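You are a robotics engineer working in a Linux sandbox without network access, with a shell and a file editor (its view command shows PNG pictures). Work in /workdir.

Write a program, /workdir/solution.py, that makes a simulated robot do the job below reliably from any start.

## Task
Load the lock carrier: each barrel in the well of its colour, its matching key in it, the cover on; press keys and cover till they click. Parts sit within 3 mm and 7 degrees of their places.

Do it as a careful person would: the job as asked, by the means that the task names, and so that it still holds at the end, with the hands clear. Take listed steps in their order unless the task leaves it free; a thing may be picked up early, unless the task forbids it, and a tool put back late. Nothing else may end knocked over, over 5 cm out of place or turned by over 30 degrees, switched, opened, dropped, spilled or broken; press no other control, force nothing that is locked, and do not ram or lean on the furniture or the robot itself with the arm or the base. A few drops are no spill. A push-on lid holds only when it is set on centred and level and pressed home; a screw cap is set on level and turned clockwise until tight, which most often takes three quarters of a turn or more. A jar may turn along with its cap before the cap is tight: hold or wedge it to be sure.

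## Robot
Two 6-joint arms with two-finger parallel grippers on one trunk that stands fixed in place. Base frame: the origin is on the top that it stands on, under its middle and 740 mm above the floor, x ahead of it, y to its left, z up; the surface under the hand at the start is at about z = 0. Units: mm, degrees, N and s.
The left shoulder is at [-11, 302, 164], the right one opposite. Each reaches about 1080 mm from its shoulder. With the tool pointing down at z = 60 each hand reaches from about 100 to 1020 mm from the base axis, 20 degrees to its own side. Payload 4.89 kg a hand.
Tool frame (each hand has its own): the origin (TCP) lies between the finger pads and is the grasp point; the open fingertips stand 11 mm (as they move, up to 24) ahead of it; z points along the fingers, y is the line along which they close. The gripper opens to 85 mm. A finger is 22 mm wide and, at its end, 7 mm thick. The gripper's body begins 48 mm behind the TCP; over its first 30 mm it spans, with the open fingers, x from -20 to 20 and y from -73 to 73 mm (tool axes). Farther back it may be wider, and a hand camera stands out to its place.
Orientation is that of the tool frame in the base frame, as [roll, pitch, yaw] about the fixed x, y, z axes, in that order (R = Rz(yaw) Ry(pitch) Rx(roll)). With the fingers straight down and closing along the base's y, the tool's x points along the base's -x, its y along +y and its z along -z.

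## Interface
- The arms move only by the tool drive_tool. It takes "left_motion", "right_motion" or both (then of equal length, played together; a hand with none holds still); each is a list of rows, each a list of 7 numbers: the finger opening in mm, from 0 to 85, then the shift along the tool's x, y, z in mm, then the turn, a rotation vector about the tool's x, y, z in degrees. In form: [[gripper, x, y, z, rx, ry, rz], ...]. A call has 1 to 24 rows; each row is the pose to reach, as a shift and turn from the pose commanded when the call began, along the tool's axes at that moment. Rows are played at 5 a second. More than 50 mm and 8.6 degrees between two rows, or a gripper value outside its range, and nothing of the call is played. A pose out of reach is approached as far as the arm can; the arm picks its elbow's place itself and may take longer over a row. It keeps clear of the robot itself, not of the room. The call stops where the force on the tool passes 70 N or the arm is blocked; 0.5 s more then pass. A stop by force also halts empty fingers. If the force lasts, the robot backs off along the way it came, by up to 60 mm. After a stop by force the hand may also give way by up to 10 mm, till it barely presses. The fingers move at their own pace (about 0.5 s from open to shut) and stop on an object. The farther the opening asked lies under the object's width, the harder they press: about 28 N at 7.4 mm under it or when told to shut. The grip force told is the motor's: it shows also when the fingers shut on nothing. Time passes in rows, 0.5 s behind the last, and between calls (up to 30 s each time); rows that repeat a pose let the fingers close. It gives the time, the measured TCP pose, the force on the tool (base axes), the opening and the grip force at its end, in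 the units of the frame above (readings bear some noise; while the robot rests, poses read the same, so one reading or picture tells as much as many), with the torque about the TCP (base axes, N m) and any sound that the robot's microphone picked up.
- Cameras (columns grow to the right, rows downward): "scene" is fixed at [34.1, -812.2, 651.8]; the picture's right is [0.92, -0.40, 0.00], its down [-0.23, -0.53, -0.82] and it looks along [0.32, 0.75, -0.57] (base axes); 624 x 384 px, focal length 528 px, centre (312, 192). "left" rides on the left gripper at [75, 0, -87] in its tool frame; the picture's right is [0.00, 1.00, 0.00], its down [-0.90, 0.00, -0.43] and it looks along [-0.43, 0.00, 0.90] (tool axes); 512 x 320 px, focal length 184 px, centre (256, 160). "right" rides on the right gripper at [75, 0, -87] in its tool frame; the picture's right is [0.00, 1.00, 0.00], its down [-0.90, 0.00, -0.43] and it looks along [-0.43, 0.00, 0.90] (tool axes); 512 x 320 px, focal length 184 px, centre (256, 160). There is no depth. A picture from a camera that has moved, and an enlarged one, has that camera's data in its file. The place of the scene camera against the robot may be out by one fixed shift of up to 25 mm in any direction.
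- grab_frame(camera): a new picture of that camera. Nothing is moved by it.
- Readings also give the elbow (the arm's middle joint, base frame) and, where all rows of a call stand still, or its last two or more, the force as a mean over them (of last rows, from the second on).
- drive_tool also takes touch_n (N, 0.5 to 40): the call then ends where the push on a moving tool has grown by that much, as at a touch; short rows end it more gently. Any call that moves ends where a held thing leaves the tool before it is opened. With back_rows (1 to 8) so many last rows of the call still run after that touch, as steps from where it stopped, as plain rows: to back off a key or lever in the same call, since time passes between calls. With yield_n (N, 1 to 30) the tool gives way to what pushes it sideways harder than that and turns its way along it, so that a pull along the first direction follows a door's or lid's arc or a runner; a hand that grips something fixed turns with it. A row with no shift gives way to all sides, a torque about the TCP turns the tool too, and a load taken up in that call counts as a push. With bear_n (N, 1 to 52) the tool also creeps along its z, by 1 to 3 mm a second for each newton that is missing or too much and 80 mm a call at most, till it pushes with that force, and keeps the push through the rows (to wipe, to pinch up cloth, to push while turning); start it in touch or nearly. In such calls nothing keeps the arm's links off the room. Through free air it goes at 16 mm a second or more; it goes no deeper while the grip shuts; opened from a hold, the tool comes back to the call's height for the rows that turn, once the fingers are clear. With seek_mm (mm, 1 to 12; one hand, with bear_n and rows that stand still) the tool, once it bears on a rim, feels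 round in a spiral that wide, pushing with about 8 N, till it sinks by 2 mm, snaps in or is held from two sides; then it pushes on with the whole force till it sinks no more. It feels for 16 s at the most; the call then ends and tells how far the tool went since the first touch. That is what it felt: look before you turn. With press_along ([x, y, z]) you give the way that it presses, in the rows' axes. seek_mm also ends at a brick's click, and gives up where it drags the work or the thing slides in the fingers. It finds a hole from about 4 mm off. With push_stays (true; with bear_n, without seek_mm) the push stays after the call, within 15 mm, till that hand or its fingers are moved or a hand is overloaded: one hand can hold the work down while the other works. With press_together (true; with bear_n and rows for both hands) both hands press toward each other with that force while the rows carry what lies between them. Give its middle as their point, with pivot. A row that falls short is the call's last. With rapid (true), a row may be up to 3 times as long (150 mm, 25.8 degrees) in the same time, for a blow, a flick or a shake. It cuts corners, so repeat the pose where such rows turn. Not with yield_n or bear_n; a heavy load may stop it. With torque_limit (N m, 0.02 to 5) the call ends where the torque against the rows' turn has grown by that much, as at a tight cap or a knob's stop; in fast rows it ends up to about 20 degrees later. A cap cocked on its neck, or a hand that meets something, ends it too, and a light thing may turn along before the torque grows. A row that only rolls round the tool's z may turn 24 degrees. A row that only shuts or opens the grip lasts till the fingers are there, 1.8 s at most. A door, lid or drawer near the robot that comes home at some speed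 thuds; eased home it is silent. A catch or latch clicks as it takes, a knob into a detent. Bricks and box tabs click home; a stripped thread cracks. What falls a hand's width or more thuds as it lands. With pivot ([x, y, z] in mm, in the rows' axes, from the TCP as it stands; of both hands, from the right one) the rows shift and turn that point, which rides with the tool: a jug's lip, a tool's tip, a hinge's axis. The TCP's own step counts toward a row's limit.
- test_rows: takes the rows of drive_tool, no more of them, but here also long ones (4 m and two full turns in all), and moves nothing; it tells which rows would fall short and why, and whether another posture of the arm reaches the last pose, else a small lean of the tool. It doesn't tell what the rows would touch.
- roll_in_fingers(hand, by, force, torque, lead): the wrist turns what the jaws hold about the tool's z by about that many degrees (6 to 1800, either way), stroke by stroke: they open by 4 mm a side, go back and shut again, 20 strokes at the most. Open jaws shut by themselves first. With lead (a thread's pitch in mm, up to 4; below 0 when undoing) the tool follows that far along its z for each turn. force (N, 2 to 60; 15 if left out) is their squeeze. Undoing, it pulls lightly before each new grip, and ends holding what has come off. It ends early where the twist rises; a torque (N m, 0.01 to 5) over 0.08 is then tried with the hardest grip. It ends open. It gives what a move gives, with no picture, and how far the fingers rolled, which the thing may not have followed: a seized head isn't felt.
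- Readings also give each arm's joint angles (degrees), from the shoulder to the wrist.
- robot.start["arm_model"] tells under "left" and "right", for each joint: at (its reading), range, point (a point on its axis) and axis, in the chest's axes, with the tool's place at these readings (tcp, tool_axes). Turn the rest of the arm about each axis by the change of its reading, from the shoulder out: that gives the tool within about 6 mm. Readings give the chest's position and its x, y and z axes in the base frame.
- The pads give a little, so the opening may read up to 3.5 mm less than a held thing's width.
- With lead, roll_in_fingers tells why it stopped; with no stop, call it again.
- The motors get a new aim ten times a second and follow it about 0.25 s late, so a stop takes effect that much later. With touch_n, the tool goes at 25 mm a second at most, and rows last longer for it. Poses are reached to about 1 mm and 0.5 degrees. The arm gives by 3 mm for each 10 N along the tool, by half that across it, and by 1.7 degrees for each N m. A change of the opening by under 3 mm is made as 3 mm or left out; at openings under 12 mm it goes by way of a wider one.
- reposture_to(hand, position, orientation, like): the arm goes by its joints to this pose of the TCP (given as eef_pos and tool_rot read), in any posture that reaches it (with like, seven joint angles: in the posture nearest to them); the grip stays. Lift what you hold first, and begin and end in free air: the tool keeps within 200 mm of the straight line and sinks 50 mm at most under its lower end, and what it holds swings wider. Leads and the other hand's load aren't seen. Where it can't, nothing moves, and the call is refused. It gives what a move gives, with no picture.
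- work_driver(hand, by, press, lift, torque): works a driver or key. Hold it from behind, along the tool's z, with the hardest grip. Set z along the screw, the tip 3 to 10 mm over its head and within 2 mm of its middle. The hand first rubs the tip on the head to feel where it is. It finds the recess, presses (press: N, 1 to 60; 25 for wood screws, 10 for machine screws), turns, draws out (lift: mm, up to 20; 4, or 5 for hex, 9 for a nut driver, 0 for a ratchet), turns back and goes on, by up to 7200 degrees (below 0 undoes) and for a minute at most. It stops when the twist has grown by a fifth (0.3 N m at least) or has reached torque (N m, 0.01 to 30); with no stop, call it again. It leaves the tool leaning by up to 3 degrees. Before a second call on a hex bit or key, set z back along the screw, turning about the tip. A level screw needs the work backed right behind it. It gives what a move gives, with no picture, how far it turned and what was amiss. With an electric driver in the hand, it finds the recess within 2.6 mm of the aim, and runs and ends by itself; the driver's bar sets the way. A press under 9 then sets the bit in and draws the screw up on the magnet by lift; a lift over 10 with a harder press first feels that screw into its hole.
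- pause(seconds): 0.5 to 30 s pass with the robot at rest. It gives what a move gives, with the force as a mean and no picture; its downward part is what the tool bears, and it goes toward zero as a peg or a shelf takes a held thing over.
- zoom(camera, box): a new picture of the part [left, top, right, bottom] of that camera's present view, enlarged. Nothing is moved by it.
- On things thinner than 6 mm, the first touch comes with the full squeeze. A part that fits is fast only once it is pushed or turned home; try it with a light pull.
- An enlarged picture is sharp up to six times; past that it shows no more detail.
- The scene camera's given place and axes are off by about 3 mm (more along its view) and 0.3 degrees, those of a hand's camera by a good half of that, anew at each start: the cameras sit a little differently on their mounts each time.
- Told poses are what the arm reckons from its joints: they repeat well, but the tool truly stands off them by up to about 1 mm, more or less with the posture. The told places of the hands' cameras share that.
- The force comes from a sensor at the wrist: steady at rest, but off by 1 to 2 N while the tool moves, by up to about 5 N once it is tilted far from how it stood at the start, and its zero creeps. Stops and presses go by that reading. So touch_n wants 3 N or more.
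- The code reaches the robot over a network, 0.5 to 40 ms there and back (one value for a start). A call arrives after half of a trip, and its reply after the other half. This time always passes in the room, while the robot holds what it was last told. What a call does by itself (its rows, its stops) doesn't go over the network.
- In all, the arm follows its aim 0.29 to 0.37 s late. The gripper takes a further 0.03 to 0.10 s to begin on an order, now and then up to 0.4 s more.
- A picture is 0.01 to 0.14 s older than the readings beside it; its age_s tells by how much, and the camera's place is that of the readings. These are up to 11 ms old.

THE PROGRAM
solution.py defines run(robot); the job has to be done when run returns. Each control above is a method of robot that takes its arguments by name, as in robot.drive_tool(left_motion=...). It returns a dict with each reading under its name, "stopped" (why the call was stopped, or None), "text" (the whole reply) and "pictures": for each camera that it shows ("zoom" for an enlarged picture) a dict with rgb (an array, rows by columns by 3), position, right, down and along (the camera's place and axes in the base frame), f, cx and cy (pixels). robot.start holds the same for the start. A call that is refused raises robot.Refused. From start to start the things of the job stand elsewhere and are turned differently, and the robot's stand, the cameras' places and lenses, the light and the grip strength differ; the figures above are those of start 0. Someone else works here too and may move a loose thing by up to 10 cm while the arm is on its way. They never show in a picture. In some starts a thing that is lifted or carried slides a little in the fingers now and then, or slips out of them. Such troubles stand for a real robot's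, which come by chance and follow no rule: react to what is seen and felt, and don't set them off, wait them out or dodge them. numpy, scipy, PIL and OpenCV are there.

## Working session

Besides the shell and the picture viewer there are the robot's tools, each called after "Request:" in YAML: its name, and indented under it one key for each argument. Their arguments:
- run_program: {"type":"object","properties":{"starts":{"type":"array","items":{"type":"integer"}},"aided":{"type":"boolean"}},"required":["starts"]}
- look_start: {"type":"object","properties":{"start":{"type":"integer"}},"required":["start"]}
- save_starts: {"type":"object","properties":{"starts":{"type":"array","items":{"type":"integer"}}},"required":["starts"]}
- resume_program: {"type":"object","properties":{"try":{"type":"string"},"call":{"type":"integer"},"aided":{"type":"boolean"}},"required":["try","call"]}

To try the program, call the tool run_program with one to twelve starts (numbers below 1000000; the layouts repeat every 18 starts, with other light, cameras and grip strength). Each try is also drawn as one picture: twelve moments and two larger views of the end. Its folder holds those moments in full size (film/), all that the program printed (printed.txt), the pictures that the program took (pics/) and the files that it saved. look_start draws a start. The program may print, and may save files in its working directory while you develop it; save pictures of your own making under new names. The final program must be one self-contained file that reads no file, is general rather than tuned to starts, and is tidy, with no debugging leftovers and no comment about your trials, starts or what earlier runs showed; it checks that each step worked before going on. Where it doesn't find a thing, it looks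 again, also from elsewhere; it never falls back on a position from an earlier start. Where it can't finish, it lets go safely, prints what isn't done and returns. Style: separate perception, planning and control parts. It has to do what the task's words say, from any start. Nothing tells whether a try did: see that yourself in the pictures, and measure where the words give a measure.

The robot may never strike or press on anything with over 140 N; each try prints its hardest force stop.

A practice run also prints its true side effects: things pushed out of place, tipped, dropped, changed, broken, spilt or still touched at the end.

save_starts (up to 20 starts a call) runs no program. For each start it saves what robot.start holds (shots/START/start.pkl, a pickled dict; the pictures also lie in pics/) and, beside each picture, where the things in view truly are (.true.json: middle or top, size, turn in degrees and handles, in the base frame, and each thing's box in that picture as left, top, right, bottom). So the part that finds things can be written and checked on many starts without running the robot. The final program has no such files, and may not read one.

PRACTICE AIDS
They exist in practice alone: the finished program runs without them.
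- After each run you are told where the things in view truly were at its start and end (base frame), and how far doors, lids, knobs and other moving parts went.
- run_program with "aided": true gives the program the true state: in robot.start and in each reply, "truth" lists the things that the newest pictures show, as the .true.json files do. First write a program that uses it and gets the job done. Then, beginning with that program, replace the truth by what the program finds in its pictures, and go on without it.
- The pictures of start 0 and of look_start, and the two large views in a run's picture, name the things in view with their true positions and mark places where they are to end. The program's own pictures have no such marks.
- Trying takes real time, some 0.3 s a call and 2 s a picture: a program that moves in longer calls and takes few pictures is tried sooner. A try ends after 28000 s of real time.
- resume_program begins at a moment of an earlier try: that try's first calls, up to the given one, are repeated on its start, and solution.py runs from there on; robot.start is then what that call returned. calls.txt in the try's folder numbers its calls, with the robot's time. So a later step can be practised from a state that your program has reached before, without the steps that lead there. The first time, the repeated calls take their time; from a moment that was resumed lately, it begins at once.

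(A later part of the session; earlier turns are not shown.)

```bash
cd /workdir; cat src/i_job.py; cat dev/hook.py dev/build.sh dev/off.py dev/ed.py
```

```text
# ======================================================================================
# Control: taking, placing and pressing
# ======================================================================================

LOW_HOVER, ENTERED = 27.0, 10.0
PRESSES = {"barrel": (10, 18), "key": (14, 24, 34), "cover": (14, 24, 34, 48)}
FINGER_PRESSES = (15, 30, 42, 52)


def backed(tool, distance):
    return tool @ shift(0, 0, -distance)


def is_near(first, second, distance, angle):
    return np.all(np.array(apart(first, second)) < (distance, angle))


class Worker:
    """The skills of the job."""

    def __init__(self, scene, crew, lookout):
        self.scene, self.crew, self.lookout, self.planner = scene, crew, lookout, crew.planner

    def approach(self, thing):
        """Bring a hand just above a thing, measured from there. Gives the move to make."""
        hand = None
        for _ in range(5):
            move = self.planner.plan(thing)
            if move is None:
                thing.forget()
                raise Trouble("no hand can take it where it is")
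            above = backed(thing.pose @ move.grasp, LOOK_BACK)
            if move.hand is hand and is_near(hand.tool, above, 25, 16):
                return move
            hand = move.hand
            self.lookout.calibrate(hand)
            with blamed_on(hand, thing.pose @ move.grasp):
                self.crew.travel(hand, above, opening_for(move.width, TAKING_PLAY))
            self.lookout.inspect(hand, thing)
        raise Trouble("it does not keep still")

    def take(self, thing, move):
        """Grip a thing and lift it clear."""
        hand, tool = move.hand, thing.pose @ move.grasp
        hand.opening = opening = opening_for(move.width, TAKING_PLAY)
        with blamed_on(hand, tool):
            hand.follow([backed(tool, LOOK_BACK), backed(tool, 32)], pace=0.6)
            blocked = hand.feel(tool, 4.0) and not is_near(hand.tool, tool, 2.5, 3)
            if not blocked:
                hand.grip(0)
            if blocked or abs(hand.width - move.width + 1) > 3:
                hand.grip(opening)
                hand.follow([backed(tool, LOOK_BACK)], pace=0.5)
                raise Trouble("the fingers did not get hold of it")
        hand.load, hand.held = thing, inverse(hand.tool) @ thing.pose
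        thing.forget()
        hand.follow([raised(tool, 30)], pace=0.25)
        hand.follow([hoisted(hand.aim, swept(thing.shape, hand.held), CRUISING_HEIGHTS[0])], pace=0.6)
        self.check_grip(hand, move)

    @staticmethod
    def check_grip(hand, move):
        if hand.width < move.width - 4:
            raise Trouble("it slipped out of the fingers")

    def bring(self, hand, move):
        """Carry the load till it hangs over its goal. Gives the move as it then stands."""
        thing = hand.load
        for _ in range(4):
            tool = move.goal @ inverse(hand.held)
            with blamed_on(hand, tool):
                self.crew.travel(hand, hoisted(tool, np.r_[hand_skin(round(move.width)), swept(thing.shape, hand.held)],
                                               CRUISING_HEIGHTS[0]), 0)
            self.check_grip(hand, move)
            self.lookout.in_hand(hand)
            if move.home:
                self.lookout.follow_carrier(hand, move.goal[:3, 3])
            move = self.planner.onward(hand, move)
            if move is None:
                raise Trouble("it cannot be set down as it lies in the fingers")
            if is_near(tool, move.goal @ inverse(hand.held), 12, 10):
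                return move
        raise Trouble("it does not keep still")

    def lower(self, hand, move):
        """Line the load up just over its goal and lower it to a touch. Gives the goal as measured."""
        thing, goal = hand.load, move.goal
        tool = goal @ inverse(hand.held)
        hand.follow([raised(tool, hand.tool[2, 3] - tool[2, 3]), raised(tool, LOW_HOVER + 4)], pace=0.5)
        for _ in range(3):
            self.check_grip(hand, move)
            self.lookout.in_hand(hand)
            if move.home:
                self.lookout.follow_carrier(hand, goal[:3, 3])
                goal = self.scene.seat_near(thing, goal)
            before, tool = tool, goal @ inverse(hand.held)
            if not is_near(before, tool, 14, 20):
                raise Trouble("it or its place has moved")
            hand.follow([raised(tool, LOW_HOVER)], pace=0.3)
            if is_near(before, tool, 2, 3):
                break
        hand.feel(raised(tool, -3), 4.0)
        self.check_grip(hand, move)
        return goal

    def insert(self, hand, move):
        """Put the load into its seat and press it home."""
        thing, clicks = hand.load, hand.clicks
        for width in (3, 4, 5):
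            goal = self.lower(hand, move)

            def height():
                return (hand.tool @ hand.held - goal)[2, 3]

            if height() > ENTERED:
                hand.press(8, seek_mm=width)
            if height() <= ENTERED:
                break
            hand.follow([raised(hand.aim, LOW_HOVER + 4 - height())], pace=0.3)
        else:
            raise Trouble("it does not go in")
        for force in PRESSES[thing.kind.name]:
            if height() > 1.5 if thing.kind is BARRELS else hand.clicks == clicks:
                hand.press(force)
        thing.clicked = hand.clicks > clicks

    def let_go(self, hand, width):
        """Open the fingers and draw them back; the load is then where the hand had it."""
        thing, hand.load = hand.load, None
        thing.pose = hand.tool @ hand.held
        hand.grip(opening_for(width, LEAVING_PLAY))
        hand.follow([backed(hand.aim, 25)], pace=0.25)
        hand.follow([backed(hand.aim, LOOK_BACK - 25)], pace=0.6)

    def transfer(self, thing):
        """Make one move with a thing. If that fails with the thing in the fingers, it is put back."""
        move = self.approach(thing)
        hand, origin = move.hand, thing.pose
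        try:
            self.take(thing, move)
            move = self.bring(hand, move)
            with blamed_on(hand, move.goal @ inverse(hand.held)):
                self.insert(hand, move) if move.home else self.lower(hand, move)
        except Trouble:
            if hand.load:
                self.put_back(hand, move._replace(goal=origin, home=False))
            raise
        self.let_go(hand, move.width)
        if move.home:
            self.lookout.in_seat(hand, thing)

    def put_back(self, hand, move):
        thing = hand.load
        if hand.width < move.width - 4:
            hand.load = None
            return
        tool = move.goal @ inverse(hand.held)
        try:
            self.crew.travel(hand, raised(tool, LOW_HOVER + 20), 0)
            hand.feel(raised(tool, -3), 4.0)
        except Trouble:
            hand.feel(raised(hand.tool, -hand.tool[2, 3]), 4.0)
        self.let_go(hand, move.width)
        thing.merit = 0.0

    def push(self, thing):
        """Press a thing that sits in its seat home with the shut fingers."""
        top = thing.pose @ shift(0, 0, thing.shape.corners[:, 2].max())
        tools = np.array([on_floor(top) @ shift(0, 0, top[2, 3] + fingertip(0)) @ spin(Z, yaw) @ DOWN @ spin(Y, 0)
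                          for yaw in range(0, 360, 90)])
        for hand in self.crew.by_readiness():
            costs = stance_costs(self.planner.room(hand, thing), tools, 0, 0, 1.0)
            if np.isfinite(costs).any():
                break
        else:
            raise Trouble("no hand can press it")
        tool, clicks = tools[costs.argmin()], hand.clicks
        self.crew.travel(hand, backed(tool, 25), 0)
        hand.feel(raised(tool, -8), 4.0)
        for force in FINGER_PRESSES:
            if hand.clicks == clicks:
                hand.press(force)
        thing.clicked = hand.clicks > clicks
        hand.follow([backed(tool, LOOK_BACK)], pace=0.5)
        hand.grip(40)
        self.lookout.in_seat(hand, thing)


# ======================================================================================
# The job
# ======================================================================================

ATTEMPTS = 9


class Job:
    """Barrels, keys and cover, each in its turn and checked before the next."""

    def __init__(self, robot):
        self.scene = Scene()
        self.crew = Crew(robot, self.scene)
        self.lookout = Lookout(self.scene, self.crew)
        self.worker = Worker(self.scene, self.crew, self.lookout)

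    def sits(self, thing, rise):
        """Whether a thing is in its seat, or no more than so much above it."""
        step = offset(self.scene.seat_near(thing, thing.pose), thing.pose)
        return np.hypot(*step[:2]) < 2.7 and -2.5 < step[2] < rise and np.linalg.norm(step[3:]) < 6.5

    def load(self, thing):
        """Get one thing home."""
        last_seen, pushes = None, 0
        for _ in range(ATTEMPTS):
            try:
                if thing.pose is None:
                    self.lookout.find(thing, last_seen)
                if not self.sits(thing, ENTERED):
                    self.worker.transfer(thing)
                elif pushes < 2:
                    pushes += 1
                    self.worker.push(thing)
                thing.seated = self.sits(thing, 2.5) and (thing.kind is BARRELS or thing.clicked or pushes == 2)
                if thing.seated:
                    return
            except Trouble as trouble:
                print(f"{thing.name}: {trouble}")
                last_seen = self.crew.by_readiness()[0].tool[:3, 3]
        raise Trouble(f"the {thing.name} could not be put in its place")

    def do(self):
        self.crew.rise()
        self.lookout.survey()
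        for thing in self.scene.things:
            self.load(thing)

    def finish(self):
        """Take the hands away and tell what is not done."""
        for hand in self.crew.hands:
            with contextlib.suppress(Trouble):
                self.crew.park(hand)
        left = [thing.name for thing in self.scene.things if not thing.seated]
        silent = [thing.name for thing in self.scene.things if thing.seated and thing.kind is not BARRELS and not thing.clicked]
        if left:
            print("Not done:", ", ".join(left))
        if silent:
            print("Pressed home, but no click was heard:", ", ".join(silent))
        if not left and not silent:
            print("The carrier is loaded.")


def run(robot):
    job = Job(robot)
    try:
        job.do()
    except Trouble as trouble:
        print(f"Giving up: {trouble}")
    finally:
        job.finish()


# ---- development logging ----
import time as _time, pickle as _pickle, traceback as _tb
_LOG = []; _S = dict(calls=0, t=0, truth={}, cpu=_time.process_time())
def _log(*a):
    _LOG.append('[%d t%.0f] ' % (_S['calls'], _S['t']) + ' '.join(str(x) for x in a))
    with open('log.txt', 'a') as f: f.write(_LOG[-1] + '\n')
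def _r(v, n=1): return np.round(np.asarray(v, float), n).tolist()
def _d(shape, pose): return 'None' if pose is None else '%s yaw %.0f lean %.0f' % (_r(carry(pose, shape.middle)), heading(pose[:3, 0]), lean(pose))
def _wrap(cls, name, after):
    f = getattr(cls, name)
    def g(self, *a, **k):
        pre = getattr(self, 'aim', None); t0 = _time.process_time()
        r = f(self, *a, **k); _S['dt'] = _time.process_time() - t0; _S['pre'] = pre; after(self, r, *a, **k); return r
    setattr(cls, name, g)
def _mv(m): return 'None' if m is None else '%s cost %.1f w %.0f home %s tilt-in-thing %.0f goal %s tool lean %.0f' % (m.hand.side, m.cost, m.width, m.home, 180 - lean(m.grasp), _r(m.goal[:3, 3], 0), 180 - lean(m.goal @ m.grasp))
_wrap(Planner, 'plan', lambda s, r, th: _log('plan', th.name, _mv(r), 'cpu %.1f' % _S['dt']))
_wrap(Planner, 'onward', lambda s, r, h, m: _log('  onward', _mv(r)))
_wrap(Scene, 'place', lambda s, r, th, fit: _log('  place', th.name, '%.2f' % fit.merit, _d(th.shape, fit.pose),
      'seat', _r(offset(s.seat_near(th, fit.pose), fit.pose)) if apart(s.seat_near(th, fit.pose), fit.pose)[0] < 20 else '-'))
_wrap(Lookout, 'examine', lambda s, r, h, ths, p: r[1].merit < SURE_FIT and _log('  weak', r[0].name, '%.2f' % r[1].merit, _r(p, 0)))
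_wrap(Lookout, 'visit', lambda s, r, *a, **k: _log('visited', a, 'board', _d(BOARD, s.scene.board), 'leaflet', None if s.scene.leaflet is None else _r(s.scene.leaflet[:2, 3], 0), 'missing', [t.name for t in s.scene.things if t.pose is None]))
_wrap(Hand, 'feel', lambda s, r, goal, f: _log('  feel', r, 'off', _r(s.tool[:3, 3] - goal[:3, 3]), 'rot', _r(offset(goal, s.tool)[3:]), 'f', _r(s.force), 'w', s.width, 'clicks', s.clicks))
_wrap(Hand, 'press', lambda s, r, f, **k: _log('  press', f, k, 'moved', _r(s.tool[:3, 3] - _S['pre'][:3, 3]), 'f', _r(s.force), 'clicks', s.clicks))
_wrap(Hand, 'grip', lambda s, r, o: _log('  grip', o, 'w', s.width, 'moved', _r(s.tool[:3, 3] - _S['pre'][:3, 3]), 'f', _r(s.force)))
_mc = Scene.move_carrier
def _move(s, p):
    if s.carrier is None or apart(s.carrier, p)[0] > 0.8: _log('  carrier', _d(CARRIER, p), '' if s.carrier is None else _r(offset(s.carrier, p)[[0, 1, 5]]))
    _mc(s, p)
Scene.move_carrier = _move
_fh = fit_held
def fit_held(view, thing, guess):
    r = _fh(view, thing, guess); _log('  held', thing.name, '%.2f' % r.merit, _r(offset(guess, r.pose))); return r
_fc = follow_carrier
def follow_carrier(view, guess, others):
    r = _fc(view, guess, others)
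    if r is None: _log('  follow_carrier failed')
    return r
_cal = calibrate
def calibrate(*a):
    r = _cal(*a); _log('  calibrate', len(a[0]), _r(r[0], 2), '%.2f' % r[2]); return r
_ig = is_gone
def is_gone(view, thing, scene):
    r = _ig(view, thing, scene)
    if r: _log('  GONE', thing.name, _r(own_areas(view, thing.shape, thing.colour, thing.pose), 0))
    return r
_ti = Trouble.__init__
def _tinit(s, m): _log('TROUBLE', m); _ti(s, m)
Trouble.__init__ = _tinit
def _dump(job, name):
    sc = job.scene
    _pickle.dump(dict(carrier=sc.carrier, wells=sc.wells, board=sc.board, leaflet=sc.leaflet, sockets=sc.sockets, poses=[t.pose for t in sc.things],
                      eyes=[(h.eye.error, h.eye.cast) for h in job.crew.hands]), open(name, 'wb'))
_wrap(Lookout, 'survey', lambda s, r: _dump(s, 'scene.pkl'))
_REC = []
_vi = View.__init__
def _vinit(s, eye, picture, opening):
    _vi(s, eye, picture, opening)
    s.rec = dict(n=_S.get('pics', 0) - 1, meta={k: v for k, v in picture.items() if k != 'rgb'}, opening=opening, eye=dict(eye.__dict__), truth=_S['truth'], call=_S['calls'])
View.__init__ = _vinit
def _state(sc): return dict(carrier=sc.carrier, wells=sc.wells, board=sc.board, leaflet=sc.leaflet, sockets=dict(sc.sockets), poses=[t.pose for t in sc.things], seated=[t.seated for t in sc.things], merits=[t.merit for t in sc.things])
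_ji = Job.__init__
def _jinit(s, robot): _ji(s, robot); _S['scene'] = s.scene
Job.__init__ = _jinit
def _true(view, thing):
    name = {'barrel': '%s lock barrel', 'key': '%s door key', 'cover': 'clear carrier cover%.0s'}[thing.kind.name] % thing.colour
    tr = view.rec['truth']; tr = tr if isinstance(tr, list) else list(tr.values()) if tr else []
    return next((t for t in tr if isinstance(t, dict) and t.get('name') == name), None)
def _record(name):
    f = globals()[name]
    def g(view, thing, *a, **k):
        if _S.get('depth'): return f(view, thing, *a, **k)
        _S['depth'] = 1
        try: r = f(view, thing, *a, **k)
        finally: _S['depth'] = 0
        t = _true(view, thing)
        _REC.append(dict(what=name, view=view.rec, thing=_S['scene'].things.index(thing), arg=a[0], fit=tuple(r), state=_state(_S['scene']), true=t))
        if t and r.pose is not None and r.merit > 0.25: _log('     ', name, 'error', _r(carry(r.pose, thing.shape.middle) - t['centre']), 'lean %.0f/%s' % (lean(r.pose), t.get('tilt')))
        return r
    globals()[name] = g
for _n in ('fit_held', 'recognise', 'refit'): _record(_n)
_run = run
def run(robot):
    class Spy:
        def __getattr__(s, n):
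            f = getattr(robot, n)
            if not callable(f) or n == 'Refused': return f
            def g(**k):
                _S['calls'] += 1
                r = f(**k); _S['t'] = r.get('t', _S['t'])
                _S['pics'] = _S.get('pics', 0) + len(r.get('pictures') or {})
                if r.get('truth'): _S['truth'] = r['truth']
                if r.get('stopped') and 'as much as was asked' not in r['stopped']: _log('  STOPPED', r['stopped'][:150])
                if r.get('heard'): _log('  heard', r['heard'])
                return r
            return g
    try: _run(Spy())
    except Exception: _log(_tb.format_exc()); raise
    finally: _pickle.dump(_REC, open('rec.pkl', 'wb'))
    print('calls', _S['calls'], 'cpu %.0f' % (_time.process_time() - _S['cpu']))
cd /workdir; cat src/[a-z]_*.py > solution.py; for f in "$@"; do cat dev/$f.py >> solution.py; done; python -c "import solution" && wc -l solution.py
import sys,time,json,glob,os; sys.path.insert(0,'/workdir/dev')
exec(''.join(open(f).read() for f in sorted(glob.glob('/workdir/src/[a-z]_*.py'))))
from tools import load
from PIL import Image
MOUNT=frame((75,0,-87),np.array([[0,1,0],[-.9026,0,-.4305],[-.4305,0,.9026]]).T)
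def mkeye(p):
    e=Eye(p,camera_pose(p)@inverse(MOUNT)); e.balance(p); return e
def draw(view,items,s=1):
    im=(np.clip(view.light,0,1)**(1/2.2)*255).astype('u1'); im=cv2.resize(im,None,fx=s,fy=s,interpolation=cv2.INTER_CUBIC)
    for shape,pose in items:
        if pose is None: continue
        sh=shape.visible_edges(carry(inverse(pose),view.position))
        P=shape.edge_points[sh]
        if shape is COVER: P=np.r_[P,np.concatenate([np.linspace(a,b,40) for a,b,_,_ in COVER.solids[1].edges()])]
        for u,v in view.project(carry(pose,P))*s:
            if 0<=u<im.shape[1] and 0<=v<im.shape[0]: im[int(v),int(u)]=(255,0,255)
    return im
def tile(ims,cols,path):
    h,w=ims[0].shape[:2]; ims=ims+[np.zeros_like(ims[0])]*(-len(ims)%cols)
    Image.fromarray(np.vstack([np.hstack(ims[k:k+cols]) for k in range(0,len(ims),cols)])).save(path)
def desc(shape,pose):
    return 'None' if pose is None else '%s yaw %.1f lean %.1f'%(carry(pose,shape.middle).round(1).tolist(),heading(pose[:3,0]),lean(pose))
import pickle
def recs(run):
    R=pickle.load(open(run+'/rec.pkl','rb')); fs=sorted((f for f in glob.glob(run+'/pics/*.png') if not os.path.basename(f).startswith('000_')),key=lambda f:int(os.path.basename(f).split('_')[0]))
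    for r in R: r['file']=fs[r['view']['n']] if r['view']['n']<len(fs) else None
    return R
def review_of(r):
    v=r['view']; e=Eye.__new__(Eye); e.__dict__.update(v['eye'])
    view=View(e,dict(v['meta'],rgb=np.asarray(Image.open(r['file']).convert('RGB'))),v['opening'])
    S=Scene(); d=r['state']
    for k in ('carrier','wells','board','leaflet','sockets'): setattr(S,k,d[k])
    for t,p,s,m in zip(S.things,d['poses'],d['seated'],d['merits']): t.pose,t.seated,t.merit=p,s,m
    return view,S,S.things[r['thing']]
def sub(p,a,b):
    p='/workdir/'+p; s=open(p).read(); assert s.count(a)==1,(p,a,s.count(a)); open(p,'w').write(s.replace(a,b))
def span(p,a,b,new):
    "replace from the start of a up to (not including) b"
    p='/workdir/'+p; s=open(p).read(); assert s.count(a)==1,(p,a,s.count(a)); i=s.index(a); j=len(s) if b is None else s.index(b,i); open(p,'w').write(s[:i]+new+s[j:])
```

```bash
cd /workdir; cat dev/t9.py dev/v2.py dev/v1.py dev/p2.py dev/p6.py; ls runs/016_start3 runs/016_start10 | head -40; ls runs
```

```text
# in-hand fits on recorded views: as is, and with made-up slides
exec(open('/workdir/dev/off.py').read())
rng=np.random.default_rng(0)
for run in sys.argv[1:]:
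    first={}
    R=recs(run); prev=None
    for r in R:
        if r['what']!='fit_held': prev=None; continue
        view,S,t=review_of(r)
        if prev is None: prev=inverse(view.tool)@r['arg']
        if t.kind is KEYS and r['true'] and abs(r['true']['tilt'])<5: pass
        view.blank(t.colour,S.fixtures(t.colour))
        t0=time.time(); f,slid=fit_held(view,t,prev); dt=time.time()-t0
        pv=shift(0,0,15); d=lambda a,b: offset(pv,(a@inverse(b))@pv).round(1).tolist()
        e=(carry(f.pose,t.shape.middle)-r['true']['centre']).round(1).tolist() if r['true'] else None
        down=unit(-view.tool[2,:3]*(1,0,1)); st=np.r_[down*rng.uniform(0,7),0,rng.choice([0,1])*rng.uniform(-25,25),0]
        H=inverse(view.tool)@f.pose; g=pv@inverse(nudge(st))@inverse(pv)@H
        f2,s2=fit_held(view,t,g)
        print(r['view']['call'],t.name,'%.2f'%f.merit,slid,d(H,prev),'err',e,'| slide',st[[0,2,4]].round().tolist(),'%.2f'%f2.merit,s2,np.array(d(inverse(view.tool)@f2.pose,H))[[0,2,4,5]].tolist(),flush=True)
exec(open('/workdir/dev/off.py').read())
ims=[]; cache={}
for a in sys.argv[1:]:
    run,c=a.split(':'); R=cache.setdefault(run,None) or recs('runs/'+run); cache[run]=R
    i=[k for k,r in enumerate(R) if r['view']['call']==int(c)][-1]; r=R[i]; j=i
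    while R[j-1]['what']=='fit_held': j-=1
    held=inverse(review_of(R[j])[0].tool)@R[j]['arg'] if run<'017' else r['arg']
    view,S,t=review_of(r); view.blank(t.colour,S.fixtures(t.colour))
    f=refit(view,t,view.tool@held,HELD_SPREAD,pivot=view.tool@shift(0,0,15))
    im=draw(view,[(t.shape,f.pose)]); p=view.paint(t.colour)
    sm=np.dstack([p*255]*3).astype('u1'); 
    if t.colour in view.ignored: sm[view.ignored[t.colour]]=(0,0,120)
    im[:107,:171]=cv2.resize(sm,(171,107))
    cv2.putText(im,'%s %.2f %s sup %.2f'%(c,f.merit,np.round(own_areas(view,t.shape,t.colour,f.pose)),measure(view,t.shape,f.pose,HELD_SPREAD)[1]),(4,314),0,.5,(0,255,255),1); ims.append(im)
tile(ims,3,'/tmp/m.png')
exec(open('/workdir/dev/off.py').read())
R=recs(sys.argv[1]); calls=[int(x) for x in sys.argv[2:]]; ims=[]
for c in calls:
    r=[r for r in R if r['view']['call']==c][-1]; view,S,t=review_of(r)
    im=draw(view,[(t.shape,r['fit'][1])]); 
    if r['what']!='recognise':
        g=draw(view,[(t.shape,r['arg'])]); m=(g==(255,0,255)).all(-1); im[m]=(0,255,255)
    cv2.putText(im,'%d %s %.2f'%(c,r['what'],r['fit'][0]),(4,14),0,.5,(255,255,255),1); ims.append(im)
tile(ims,3,'/tmp/m.png')
exec(open('/workdir/dev/off.py').read())
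import pickle
class Fake: start=pickle.load(open('/workdir/shots/0/start.pkl','rb'))
def setup(path):
    d=pickle.load(open(path,'rb')); S=Scene()
    for k in ('carrier','wells','board','leaflet','sockets'): setattr(S,k,d[k])
    for t,p in zip(S.things,d['poses']): t.pose=p
    C=Crew(Fake,S); C.hands[1].working=False
    for h in C.hands: h.tool=h.rest
    return S,C
def mv(m): return 'None' if m is None else '%s c%.1f w%.0f %s t%.0f' % (m.hand.side[0], m.cost, m.width, 'H' if m.home else m.goal[:3,3].round().astype(int).tolist(), 180 - lean(m.grasp))
exec(open('/workdir/dev/p2.py').read())
for f in sys.argv[1:]:
    S,C=setup(f); P=C.planner; out=[]
    for t in S.things:
        if t.pose is None: out.append('?'); 
        else:
            S.place(t,Fit(1,t.pose)); seq=[]
            for _ in range(3):
                t0=time.time(); m=P.plan(t); seq.append(mv(m)+(' (%.0fs)'%(time.time()-t0) if time.time()-t0>3 else ''))
                if m is None or m.home: break
                t.pose=m.goal
            out.append(' > '.join(seq))
        t.pose=S.seats(t)[0]; t.seated=True
    print(f,' | '.join(out),flush=True)
runs/016_start10:
calls.txt
film
film.png
log.txt
pics
printed.txt
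rec.pkl
scene.pkl
solution.py

runs/016_start3:
calls.txt
film
film.png
log.txt
pics
printed.txt
rec.pkl
scene.pkl
solution.py
002_start1
003_start0
004_start0
005_start0
006_start20
006_start22
006_start25
006_start28
007_start19
007_start32
007_start33
007_start35
008_start0
009_start2
010_start0
011_start36
011_start37
012_start36
013_start38
013_start41
013_start43
013_start47
013_start50
013_start52
013_start53
014_start0
014_start2
015_start0
015_start2
016_start10
016_start3
```

```bash
cd /workdir; cut -c1-170 runs/016_start3/log.txt | head -220
```

```text
[8 t6]   carrier [234.8, -112.4, 17.0] yaw -81 lean 0 
[18 t23]   calibrate 3 [0.13, -1.4, -3.78, 0.06, 0.06, 0.01] 0.10
[18 t23]   carrier [232.4, -111.9, 17.0] yaw -81 lean 0 [-0.9, -2.4, 0.0]
[23 t27]       recognise error [-0.2, -1.9, -0.6] lean 0/0
[23 t27]       recognise error [97.7, 449.4, 0.0] lean 0/0
[23 t27]   place blue barrel 0.72 [376.8, 132.1, 29.4] yaw 108 lean 0 seat -
[24 t27]       recognise error [-0.4, -1.2, -0.5] lean 0/0
[24 t27]       recognise error [-92.2, 484.8, 0.1] lean 0/0
[24 t27]   place yellow barrel 0.57 [253.6, 134.8, 29.5] yaw 15 lean 0 seat -
[25 t27]       recognise error [-0.6, -1.1, -0.6] lean 0/0
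[25 t27]       recognise error [82.7, 443.6, -0.0] lean 0/0
[25 t27]   place purple barrel 0.70 [308.4, 113.9, 29.4] yaw 142 lean 0 seat -
[26 t27]       recognise error [-0.0, -1.3, -0.4] lean 0/0
[26 t27]       recognise error [37.2, 356.7, 0.1] lean 1/0
[26 t27]   place white barrel 0.75 [333.0, 1.7, 20.6] yaw -48 lean 0 seat -
[28 t27]       recognise error [-0.9, -1.6, -0.4] lean 0/0
[28 t27]       recognise error [66.9, 294.9, -0.0] lean 1/0
[28 t27]   place red barrel 0.76 [405.1, -4.6, 20.6] yaw 11 lean 0 seat -
[29 t27]       recognise error [-0.4, -1.6, -0.4] lean 0/0
[29 t27]       recognise error [171.4, 431.3, 0.0] lean 0/0
[29 t27]   place green barrel 0.77 [411.6, 64.4, 29.6] yaw -56 lean 0 seat -
[29 t27] visited (340, -60, 0) board [296.2, 137.3, 4.5] yaw 90 lean 0 leaflet [495.0, -95.0] missing ['red key', 'blue key', 'green key', 'yellow key', 'purple key', 'wh
[34 t40]       recognise error [-0.7, -0.7, -0.0] lean 90/90
[34 t40]   place cover 0.59 [192.3, 214.3, 37.0] yaw -13 lean 90 seat -
[35 t40]       recognise error [-172.9, 568.7, 0.0] lean 0/0
[35 t40]   weak white key 0.35 [124.0, 207.0, 35.0]
[35 t40]   place white key 0.35 [119.1, 209.7, 32.0] yaw 12 lean 0 seat -
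[36 t40] visited (320, 190, 0) board [296.2, 137.3, 4.5] yaw 90 lean 0 leaflet [495.0, -95.0] missing ['red key', 'blue key', 'green key', 'yellow key', 'purple key']
[41 t45]       recognise error [-1.4, -1.4, -0.2] lean 0/0
[41 t45]   place red key 0.57 [337.6, -306.4, 31.8] yaw -79 lean 0 seat -
[42 t45]       recognise error [-1.2, -1.5, -0.2] lean 1/0
[42 t45]   place blue key 0.50 [282.8, -317.5, 31.8] yaw 103 lean 1 seat -
[43 t45]       recognise error [-0.7, -1.0, -0.3] lean 1/0
[43 t45]   weak green key 0.42 [234.0, -374.0, 35.0]
[43 t45]   place green key 0.42 [236.3, -371.0, 31.7] yaw 104 lean 1 seat -
[44 t45]       recognise error [-0.8, -0.5, -0.2] lean 1/0
[44 t45]   place yellow key 0.70 [346.2, -349.5, 31.8] yaw 101 lean 1 seat -
[45 t45]       recognise error [-5.3, -2.4, -0.1] lean 2/0
[45 t45]   place purple key 0.46 [223.7, -329.4, 31.9] yaw 101 lean 2 seat -
[46 t45]       recognise error [-0.2, -1.2, -0.1] lean 1/0
[46 t45]   weak white key 0.44 [290.0, -363.0, 35.0]
[46 t45]   place white key 0.44 [291.8, -360.2, 31.9] yaw -79 lean 1 seat -
[47 t45]   weak white barrel 0.00 [114.0, -252.0, 35.0]
[48 t45] visited (320, -290, 0) board [296.2, 137.3, 4.5] yaw 90 lean 0 leaflet [495.0, -95.0] missing []
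[48 t45] plan red barrel left cost 2.7 w 17 home True tilt-in-thing 0 goal [218.0, -23.0, 16.0] tool lean 0 cpu 1.9
[52 t62]   weak white barrel 0.00 [235.0, 52.0, 35.0]
[53 t62]   weak white barrel 0.00 [87.0, 12.0, 35.0]
[54 t62]   weak white barrel 0.00 [403.0, 156.0, 35.0]
[55 t62]   weak white barrel 0.04 [298.0, -119.0, 35.0]
[56 t62]       recognise error [0.4, -0.4, -0.7] lean 0/0
[57 t62]   weak white barrel 0.13 [342.0, 149.0, 35.0]
[58 t62]       recognise error [-0.7, -0.6, -0.6] lean 0/0
[58 t62]   place red barrel 0.73 [405.3, -3.6, 20.4] yaw 11 lean 0 seat -
[58 t62] plan red barrel left cost 2.2 w 17 home True tilt-in-thing 0 goal [218.0, -23.0, 16.0] tool lean 0 cpu 1.9
[60 t74]   feel False off [-0.0, 0.0, 0.2] rot [0.1, -0.1, 0.3] f [0.7, -0.6, -1.0] w 31.7 clicks 0
[61 t75]   grip 0 w 16.9 moved [-0.0, 0.1, 0.1] f [0.5, -0.9, -0.7]
[66 t82]   held red barrel 0.69 [0.7, 0.4, 0.2, 0.6, -0.2, 0.7]
[66 t82]       fit_held error [-0.1, -0.4, 0.2] lean 1/0
[67 t82]   onward left cost 0.2 w 17 home True tilt-in-thing 0 goal [218.0, -23.0, 16.0] tool lean 0
[69 t84]   held red barrel 0.69 [0.1, -0.0, 0.2, -0.1, -0.0, 0.1]
[69 t84]       fit_held error [-1.0, -0.1, 0.6] lean 0/1
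[72 t89]   feel True off [0.0, -0.3, 3.2] rot [0.1, 0.1, -0.1] f [0.5, -1.4, -0.4] w 16.9 clicks 0
[73 t90]   grip 24 w 23.7 moved [0.0, 0.0, 0.0] f [0.4, -1.8, -0.3]
[76 t93]       refit error [-0.8, -0.3, -0.4] lean 0/0
[76 t93]       refit error [-0.7, -0.2, -0.5] lean 0/0
[76 t93]   place red barrel 0.80 [218.3, -23.2, 36.5] yaw -81 lean 0 seat [0.5, 0.3, 0.0, 0.4, 0.0, 0.2]
[76 t93] plan blue barrel left cost 6.1 w 33 home True tilt-in-thing 0 goal [224.0, -58.0, 16.0] tool lean 0 cpu 2.0
[80 t100]       recognise error [-69.7, 260.7, -5.0] lean 90/0
[80 t100]       recognise error [-33.6, 640.4, -28.5] lean 90/0
[80 t100]   weak white key 0.37 [290.0, 250.0, 35.0]
[81 t100]       recognise error [-0.2, -0.8, -0.7] lean 0/0
[81 t100]   place blue barrel 0.75 [376.8, 133.2, 29.3] yaw 108 lean 0 seat -
[81 t100] plan blue barrel left cost 5.7 w 33 home True tilt-in-thing 0 goal [224.0, -58.0, 16.0] tool lean 0 cpu 1.9
[83 t108]   feel False off [0.5, -0.4, 0.0] rot [-0.0, -0.1, -0.2] f [0.2, -0.2, -0.2] w 46.8 clicks 0
[84 t109]   grip 0 w 32.8 moved [0.2, -0.2, 0.2] f [0.1, 0.0, -0.3]
[90 t120]   held blue barrel 0.61 [0.8, -0.8, 1.6, 0.3, -1.2, 0.5]
[90 t120]       fit_held error [-1.1, 0.8, 2.0] lean 1/0
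[91 t120]   onward left cost 0.4 w 33 home True tilt-in-thing 1 goal [223.0, -59.0, 16.0] tool lean 1
[93 t122]   held blue barrel 0.59 [0.3, 0.3, 0.9, 0.3, -0.4, -0.6]
[93 t122]       fit_held error [-0.9, 0.6, 2.0] lean 1/1
[96 t126]   feel True off [0.3, 0.0, 22.9] rot [-0.1, -0.3, 0.2] f [1.1, -0.1, 1.0] w 32.8 clicks 0
[97 t130]   STOPPED stopped in row 6 (left hand): it sank and bears again, or is held from two sides; the commanded pose is now the measured one
[97 t130]   press 8 {'seek_mm': 3} moved [-0.7, 1.4, -17.7] f [0.0, -1.0, 0.4] clicks 0
[98 t132]   press 10 {} moved [0.0, -0.1, 0.0] f [-1.6, 1.6, 10.7] clicks 0
[99 t134]   press 18 {} moved [0.1, -0.1, 0.0] f [-2.9, 4.1, 18.2] clicks 0
[100 t136]   grip 40 w 40.8 moved [-0.0, -0.0, -0.1] f [-0.1, -0.9, -0.6]
[103 t139]       refit error [-0.6, 0.2, 0.7] lean 0/0
[103 t139]       refit error [-0.4, -0.3, -0.7] lean 0/0
[103 t139]   place blue barrel 0.84 [223.6, -58.3, 36.3] yaw -80 lean 0 seat [-0.4, 0.1, -0.1, 0.1, 0.4, 0.9]
[103 t139] plan green barrel left cost 4.9 w 33 home True tilt-in-thing 0 goal [229.0, -94.0, 16.0] tool lean 0 cpu 1.7
[107 t143]   weak white barrel 0.00 [195.0, -78.0, 35.0]
[108 t143]       recognise error [-0.5, -0.8, -0.5] lean 0/0
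[108 t143]   place green barrel 0.81 [411.5, 65.2, 29.5] yaw -56 lean 0 seat -
[108 t143] plan green barrel left cost 4.8 w 33 home True tilt-in-thing 0 goal [229.0, -94.0, 16.0] tool lean 0 cpu 1.8
[110 t149]   feel False off [-0.1, 0.2, 0.1] rot [0.0, 0.1, 0.0] f [1.0, -1.0, -0.7] w 47.6 clicks 0
[111 t151]   grip 0 w 32.8 moved [-0.1, 0.1, 0.1] f [1.2, -0.4, -0.3]
[116 t156]   held green barrel 0.77 [0.2, -0.0, -0.2, 0.3, -0.3, 0.5]
[116 t156]       fit_held error [-0.2, -1.0, 0.4] lean 0/0
[117 t156]   onward left cost 0.2 w 33 home True tilt-in-thing 0 goal [229.0, -94.0, 16.0] tool lean 0
[119 t158]   held green barrel 0.78 [0.2, 0.1, 0.5, 0.2, -0.2, -0.5]
[119 t158]       fit_held error [-0.4, -0.6, -0.3] lean 0/0
[122 t161]   feel True off [0.3, 0.3, 3.1] rot [-0.2, 0.2, 0.0] f [0.8, -0.8, 0.3] w 32.8 clicks 0
[123 t162]   grip 40 w 40.8 moved [0.0, 0.0, 0.0] f [1.0, -1.1, 0.1]
[126 t165]       refit error [-0.9, -0.7, -0.4] lean 0/0
[126 t165]       refit error [-0.9, -0.7, -0.5] lean 0/0
[126 t165]   place green barrel 0.88 [230.1, -93.7, 36.6] yaw -80 lean 0 seat [-0.4, 0.7, 0.1, 0.1, 0.4, 0.7]
[126 t165] plan yellow barrel left cost 6.1 w 17 home True tilt-in-thing 0 goal [235.0, -130.0, 16.0] tool lean 0 cpu 0.6
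[130 t168]   weak white key 0.16 [121.0, 227.0, 35.0]
[131 t168]   weak white key 0.15 [41.0, -11.0, 35.0]
[132 t168]       recognise error [-0.9, -0.7, -0.3] lean 0/0
[132 t168]   place yellow barrel 0.74 [253.1, 135.3, 29.7] yaw 16 lean 0 seat -
[132 t168] plan yellow barrel left cost 6.1 w 17 home True tilt-in-thing 0 goal [235.0, -130.0, 16.0] tool lean 0 cpu 0.6
[134 t177]   feel False off [0.1, 0.1, 0.0] rot [-0.1, -0.1, -0.2] f [0.4, -1.3, -0.4] w 30.7 clicks 0
[135 t178]   grip 0 w 16.9 moved [0.1, 0.0, 0.1] f [0.2, -1.1, 0.4]
[140 t185]   held yellow barrel 0.67 [0.8, -0.0, -0.7, 0.0, -0.2, 0.6]
[140 t185]       fit_held error [-1.1, -0.8, -1.0] lean 0/0
[141 t185]   onward left cost 2.8 w 17 home True tilt-in-thing 0 goal [235.0, -130.0, 16.0] tool lean 0
[143 t187]   held yellow barrel 0.69 [0.6, -0.2, 0.7, -0.3, -0.1, 0.2]
[143 t187]       fit_held error [-0.7, -0.5, -0.0] lean 0/0
[146 t191]   feel True off [0.2, 0.4, 19.8] rot [-0.1, 0.2, 0.1] f [1.0, -1.4, -0.9] w 16.9 clicks 0
[147 t197]   STOPPED stopped in row 6 (left hand): it sank and bears again, or is held from two sides; the commanded pose is now the measured one
[147 t197]   press 8 {'seek_mm': 3} moved [1.6, 1.5, -16.7] f [0.9, -0.4, -0.1] clicks 0
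[148 t199]   grip 24 w 23.7 moved [-0.1, 0.0, -0.1] f [1.5, -0.3, -0.7]
[151 t202]       refit error [-0.4, -1.0, -0.1] lean 0/0
[151 t202]       refit error [-0.5, -1.0, -0.3] lean 0/0
[151 t202]   place yellow barrel 0.85 [235.6, -129.0, 36.9] yaw -80 lean 0 seat [-0.3, 0.7, 0.4, -0.3, -0.0, 0.4]
[151 t202] plan purple barrel left cost 6.1 w 17 home True tilt-in-thing 0 goal [241.0, -165.0, 16.0] tool lean 0 cpu 1.5
[155 t206]   weak white key 0.23 [231.0, 187.0, 35.0]
[156 t206]       recognise error [-1.0, -0.3, -0.7] lean 0/0
[156 t206]   place purple barrel 0.72 [308.0, 114.7, 29.3] yaw 142 lean 0 seat -
[156 t206] plan purple barrel left cost 5.9 w 17 home True tilt-in-thing 0 goal [241.0, -165.0, 16.0] tool lean 0 cpu 1.3
[158 t213]   feel False off [0.5, 0.1, -0.1] rot [0.0, -0.2, 0.0] f [0.4, -1.4, 0.5] w 30.7 clicks 0
[159 t215]   grip 0 w 16.9 moved [0.1, 0.1, -0.0] f [0.0, -1.0, -0.3]
[165 t224]   held purple barrel 0.67 [0.0, -0.4, -1.4, -0.7, -0.1, 0.7]
[165 t224]       fit_held error [0.0, -0.4, -1.7] lean 1/1
[166 t224]   onward left cost 2.9 w 17 home True tilt-in-thing 0 goal [241.0, -165.0, 16.0] tool lean 0
[168 t226]   held purple barrel 0.67 [-0.0, 0.1, 0.3, 0.3, 0.0, 0.1]
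[168 t226]       fit_held error [0.9, 0.2, -1.6] lean 1/1
[171 t231]   feel True off [0.1, -0.1, 1.7] rot [0.2, -0.2, -0.1] f [0.3, -1.2, -0.2] w 16.9 clicks 0
[172 t232]   grip 24 w 23.7 moved [0.1, -0.1, -0.1] f [0.3, -1.0, -0.3]
[175 t235]       refit error [0.2, -0.4, -1.4] lean 0/0
[175 t235]       refit error [-0.1, -0.4, -0.7] lean 0/0
[175 t235]   place purple barrel 0.84 [241.2, -165.4, 35.6] yaw -81 lean 0 seat [0.5, -0.2, -0.9, 0.2, 0.2, 0.3]
[175 t235] plan white barrel left cost 5.2 w 33 home True tilt-in-thing 0 goal [247.0, -200.0, 16.0] tool lean 0 cpu 1.7
[179 t240]       recognise error [0.1, -0.7, -0.6] lean 0/0
[179 t240]   place white barrel 0.81 [333.1, 2.3, 20.4] yaw -48 lean 0 seat -
[179 t240] plan white barrel left cost 4.8 w 33 home True tilt-in-thing 0 goal [247.0, -200.0, 16.0] tool lean 0 cpu 1.6
[181 t246]   feel False off [0.4, -0.2, 0.1] rot [-0.2, -0.0, 0.0] f [1.3, -0.6, -0.7] w 46.8 clicks 0
[182 t247]   grip 0 w 32.8 moved [0.2, -0.1, 0.2] f [1.0, -1.6, -0.9]
[187 t252]   held white barrel 0.74 [0.2, -0.1, 0.5, 0.2, -0.3, 0.2]
[187 t252]       fit_held error [-0.8, -0.5, 0.2] lean 0/0
[188 t252]   onward left cost 0.2 w 33 home True tilt-in-thing 0 goal [247.0, -201.0, 16.0] tool lean 0
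[190 t254]   held white barrel 0.67 [0.2, -0.0, 0.6, 0.3, -0.3, -0.1]
[190 t254]       fit_held error [-1.0, -0.3, 0.0] lean 0/1
[193 t258]   feel True off [-0.0, 0.3, 19.9] rot [-0.3, -0.0, 0.2] f [0.6, 0.7, -2.2] w 32.8 clicks 0
[194 t276]   press 8 {'seek_mm': 3} moved [0.7, 2.4, -16.5] f [-3.9, 1.4, 1.3] clicks 0
[195 t278]   grip 40 w 40.8 moved [0.0, 0.0, 0.0] f [0.7, -0.1, -0.6]
[198 t281]       refit error [-0.9, -0.3, -0.3] lean 0/0
[198 t281]       refit error [-0.9, -0.4, -0.6] lean 0/0
[198 t281]   place white barrel 0.80 [247.1, -199.4, 36.4] yaw -79 lean 0 seat [-1.1, 0.7, -0.1, 0.1, -0.3, 1.8]
[198 t281] plan red key left cost 3.3 w 22 home True tilt-in-thing 0 goal [226.0, -22.0, 57.0] tool lean 0 cpu 0.8
[202 t283]       recognise error [-0.8, -1.4, -1.2] lean 2/0
[202 t283]   place red key 0.57 [338.2, -306.4, 30.8] yaw -79 lean 2 seat -
[202 t283] plan red key left cost 3.9 w 22 home True tilt-in-thing 0 goal [226.0, -22.0, 57.0] tool lean 0 cpu 0.8
[204 t288]   feel False off [0.4, 0.1, 0.2] rot [-0.3, 0.0, -0.0] f [0.3, -1.8, -0.3] w 36.9 clicks 0
[205 t290]   grip 0 w 22.1 moved [0.1, 0.1, 0.3] f [0.6, -1.3, 0.4]
[210 t295]   held red key 0.67 [-0.3, 0.1, 0.2, 1.1, 1.3, -0.4]
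[210 t295]       fit_held error [-0.1, -1.0, -0.5] lean 2/2
[211 t295]   carrier [232.1, -110.7, 17.0] yaw -81 lean 0 [-1.2, 0.0, -0.0]
[211 t295]   onward left cost 0.6 w 22 home True tilt-in-thing 2 goal [226.0, -21.0, 57.0] tool lean 2
[213 t297]   held red key 0.68 [10.2, 0.8, -13.1, -0.9, -5.5, 0.7]
[213 t297]       fit_held error [1.6, -9.6, -13.6] lean 6/1
[214 t297] TROUBLE it or its place has moved
[217 t304]   feel True off [0.0, 0.1, 9.0] rot [-0.0, 0.1, -0.2] f [1.0, -0.3, 0.1] w 22.1 clicks 0
[218 t305]   grip 29 w 28.9 moved [0.0, 0.0, -0.1] f [1.2, -0.5, -0.5]
[220 t308] plan red key left cost 3.1 w 22 home True tilt-in-thing 0 goal [225.0, -21.0, 57.0] tool lean 0 cpu 0.8
[224 t310]       recognise error [-1.0, -0.5, -0.6] lean 91/90
[224 t310]   place red key 0.65 [339.0, -318.5, 32.4] yaw 101 lean 91 seat -
[225 t310]   weak white key 0.00 [111.0, -465.0, 35.0]
[226 t310]       recognise error [-1.0, -0.2, -0.2] lean 92/90
[226 t310]   place red key 0.66 [339.0, -318.2, 32.8] yaw 102 lean 92 seat -
[226 t310] plan red key left cost 10.5 w 22 home False tilt-in-thing 105 goal [419.0, -148.0, 3.0] tool lean 15 cpu 6.0
[228 t322]   feel False off [0.3, 0.2, -0.1] rot [-0.2, -0.1, 0.1] f [1.5, -0.8, -1.2] w 35.6 clicks 0
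[229 t323]   grip 0 w 22.1 moved [0.2, 0.1, 0.0] f [1.2, -0.6, -1.4]
[234 t328]   held red key 0.36 [1.8, -0.0, 0.6, 0.8, -1.4, -0.1]
[234 t328]       fit_held error [-0.7, -1.4, 0.1] lean 89/88
[234 t328]   onward left cost 0.2 w 22 home False tilt-in-thing 104 goal [419.0, -148.0, 3.0] tool lean 14
[236 t330]   held red key 0.41 [-1.6, -0.3, -0.5, -0.0, 0.7, -0.5]
[236 t330]       fit_held error [-1.4, 0.0, 0.7] lean 90/89
[238 t335]   feel True off [0.3, -0.1, 3.4] rot [-0.1, -0.0, 0.0] f [1.3, -0.3, 0.1] w 22.1 clicks 0
[239 t336]   grip 29 w 28.9 moved [0.0, 0.0, 0.0] f [1.1, -0.6, -0.3]
[241 t339] plan red key right cost 18.0 w 22 home True tilt-in-thing 45 goal [225.0, -21.0, 57.0] tool lean 45 cpu 0.2
[253 t354]   calibrate 3 [-0.43, -0.62, 2.28, -0.03, 0.05, 0.01] 0.15
[253 t354]   carrier [232.6, -111.4, 17.0] yaw -81 lean 0 [0.6, 0.8, 0.2]
[258 t361]   weak white key 0.01 [312.0, -171.0, 35.0]
[259 t361]   weak white key 0.00 [296.0, -71.0, 35.0]
[260 t361]       recognise error [0.3, -0.5, -1.3] lean 90/90
[260 t361]   place red key 0.72 [421.3, -151.5, 2.7] yaw -1 lean 90 seat -
[260 t361] plan red key right cost 15.8 w 22 home True tilt-in-thing 45 goal [226.0, -21.0, 57.0] tool lean 45 cpu 0.2
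[262 t366]   feel False off [-0.1, -0.2, -0.2] rot [-0.2, 0.1, 0.2] f [1.1, -2.4, 0.6] w 36.4 clicks 0
[263 t368]   grip 0 w 22.1 moved [0.1, -0.1, 0.1] f [1.2, -2.4, 1.2]
[269 t378]   held red key 0.75 [-0.2, 0.5, -1.1, 0.6, 2.4, 1.6]
[269 t378]       fit_held error [-0.2, 0.0, -0.1] lean 3/1
[270 t378]   onward right cost 10.2 w 22 home True tilt-in-thing 47 goal [226.0, -21.0, 57.0] tool lean 47
[275 t388]   held red key 0.73 [0.3, 0.6, 0.3, 0.4, -1.0, 0.9]
[275 t388]       fit_held error [-0.2, -0.5, 0.1] lean 1/2
[276 t388]   onward right cost 8.3 w 22 home True tilt-in-thing 46 goal [226.0, -21.0, 57.0] tool lean 46
[278 t389]   held red key 0.74 [3.7, 0.6, -0.8, -0.1, 6.0, 1.5]
[278 t389]       fit_held error [0.9, -4.2, -0.2] lean 6/1
[281 t391]   held red key 0.78 [-0.2, 0.7, 0.4, 0.1, -0.4, 0.2]
[281 t391]       fit_held error [-0.3, -4.6, -0.1] lean 1/7
[284 t394]   feel True off [0.1, -0.2, 15.7] rot [-0.2, 0.1, 0.1] f [0.3, 2.9, -4.0] w 22.1 clicks 0
[285 t404]   STOPPED stopped in row 6 (right hand): it sank and bears again, or is held from two sides; the commanded pose is now the measured one
[285 t404]   press 8 {'seek_mm': 3} moved [0.7, -2.6, -7.9] f [0.2, 1.8, -1.1] clicks 0
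[286 t406]   press 14 {} moved [-0.1, 0.9, -0.7] f [0.4, 2.4, 14.9] clicks 0
[287 t408]   heard snap
[287 t408]   press 24 {} moved [0.2, 1.0, -6.5] f [0.8, 2.9, 20.2] clicks 1
[288 t410]   grip 29 w 28.9 moved [0.0, 0.2, 0.1] f [0.5, 2.3, -2.0]
[291 t413]       refit error [0.2, 1.9, 1.4] lean 8/0
[291 t413]       refit error [-0.0, 1.0, 0.9] lean 3/0
```

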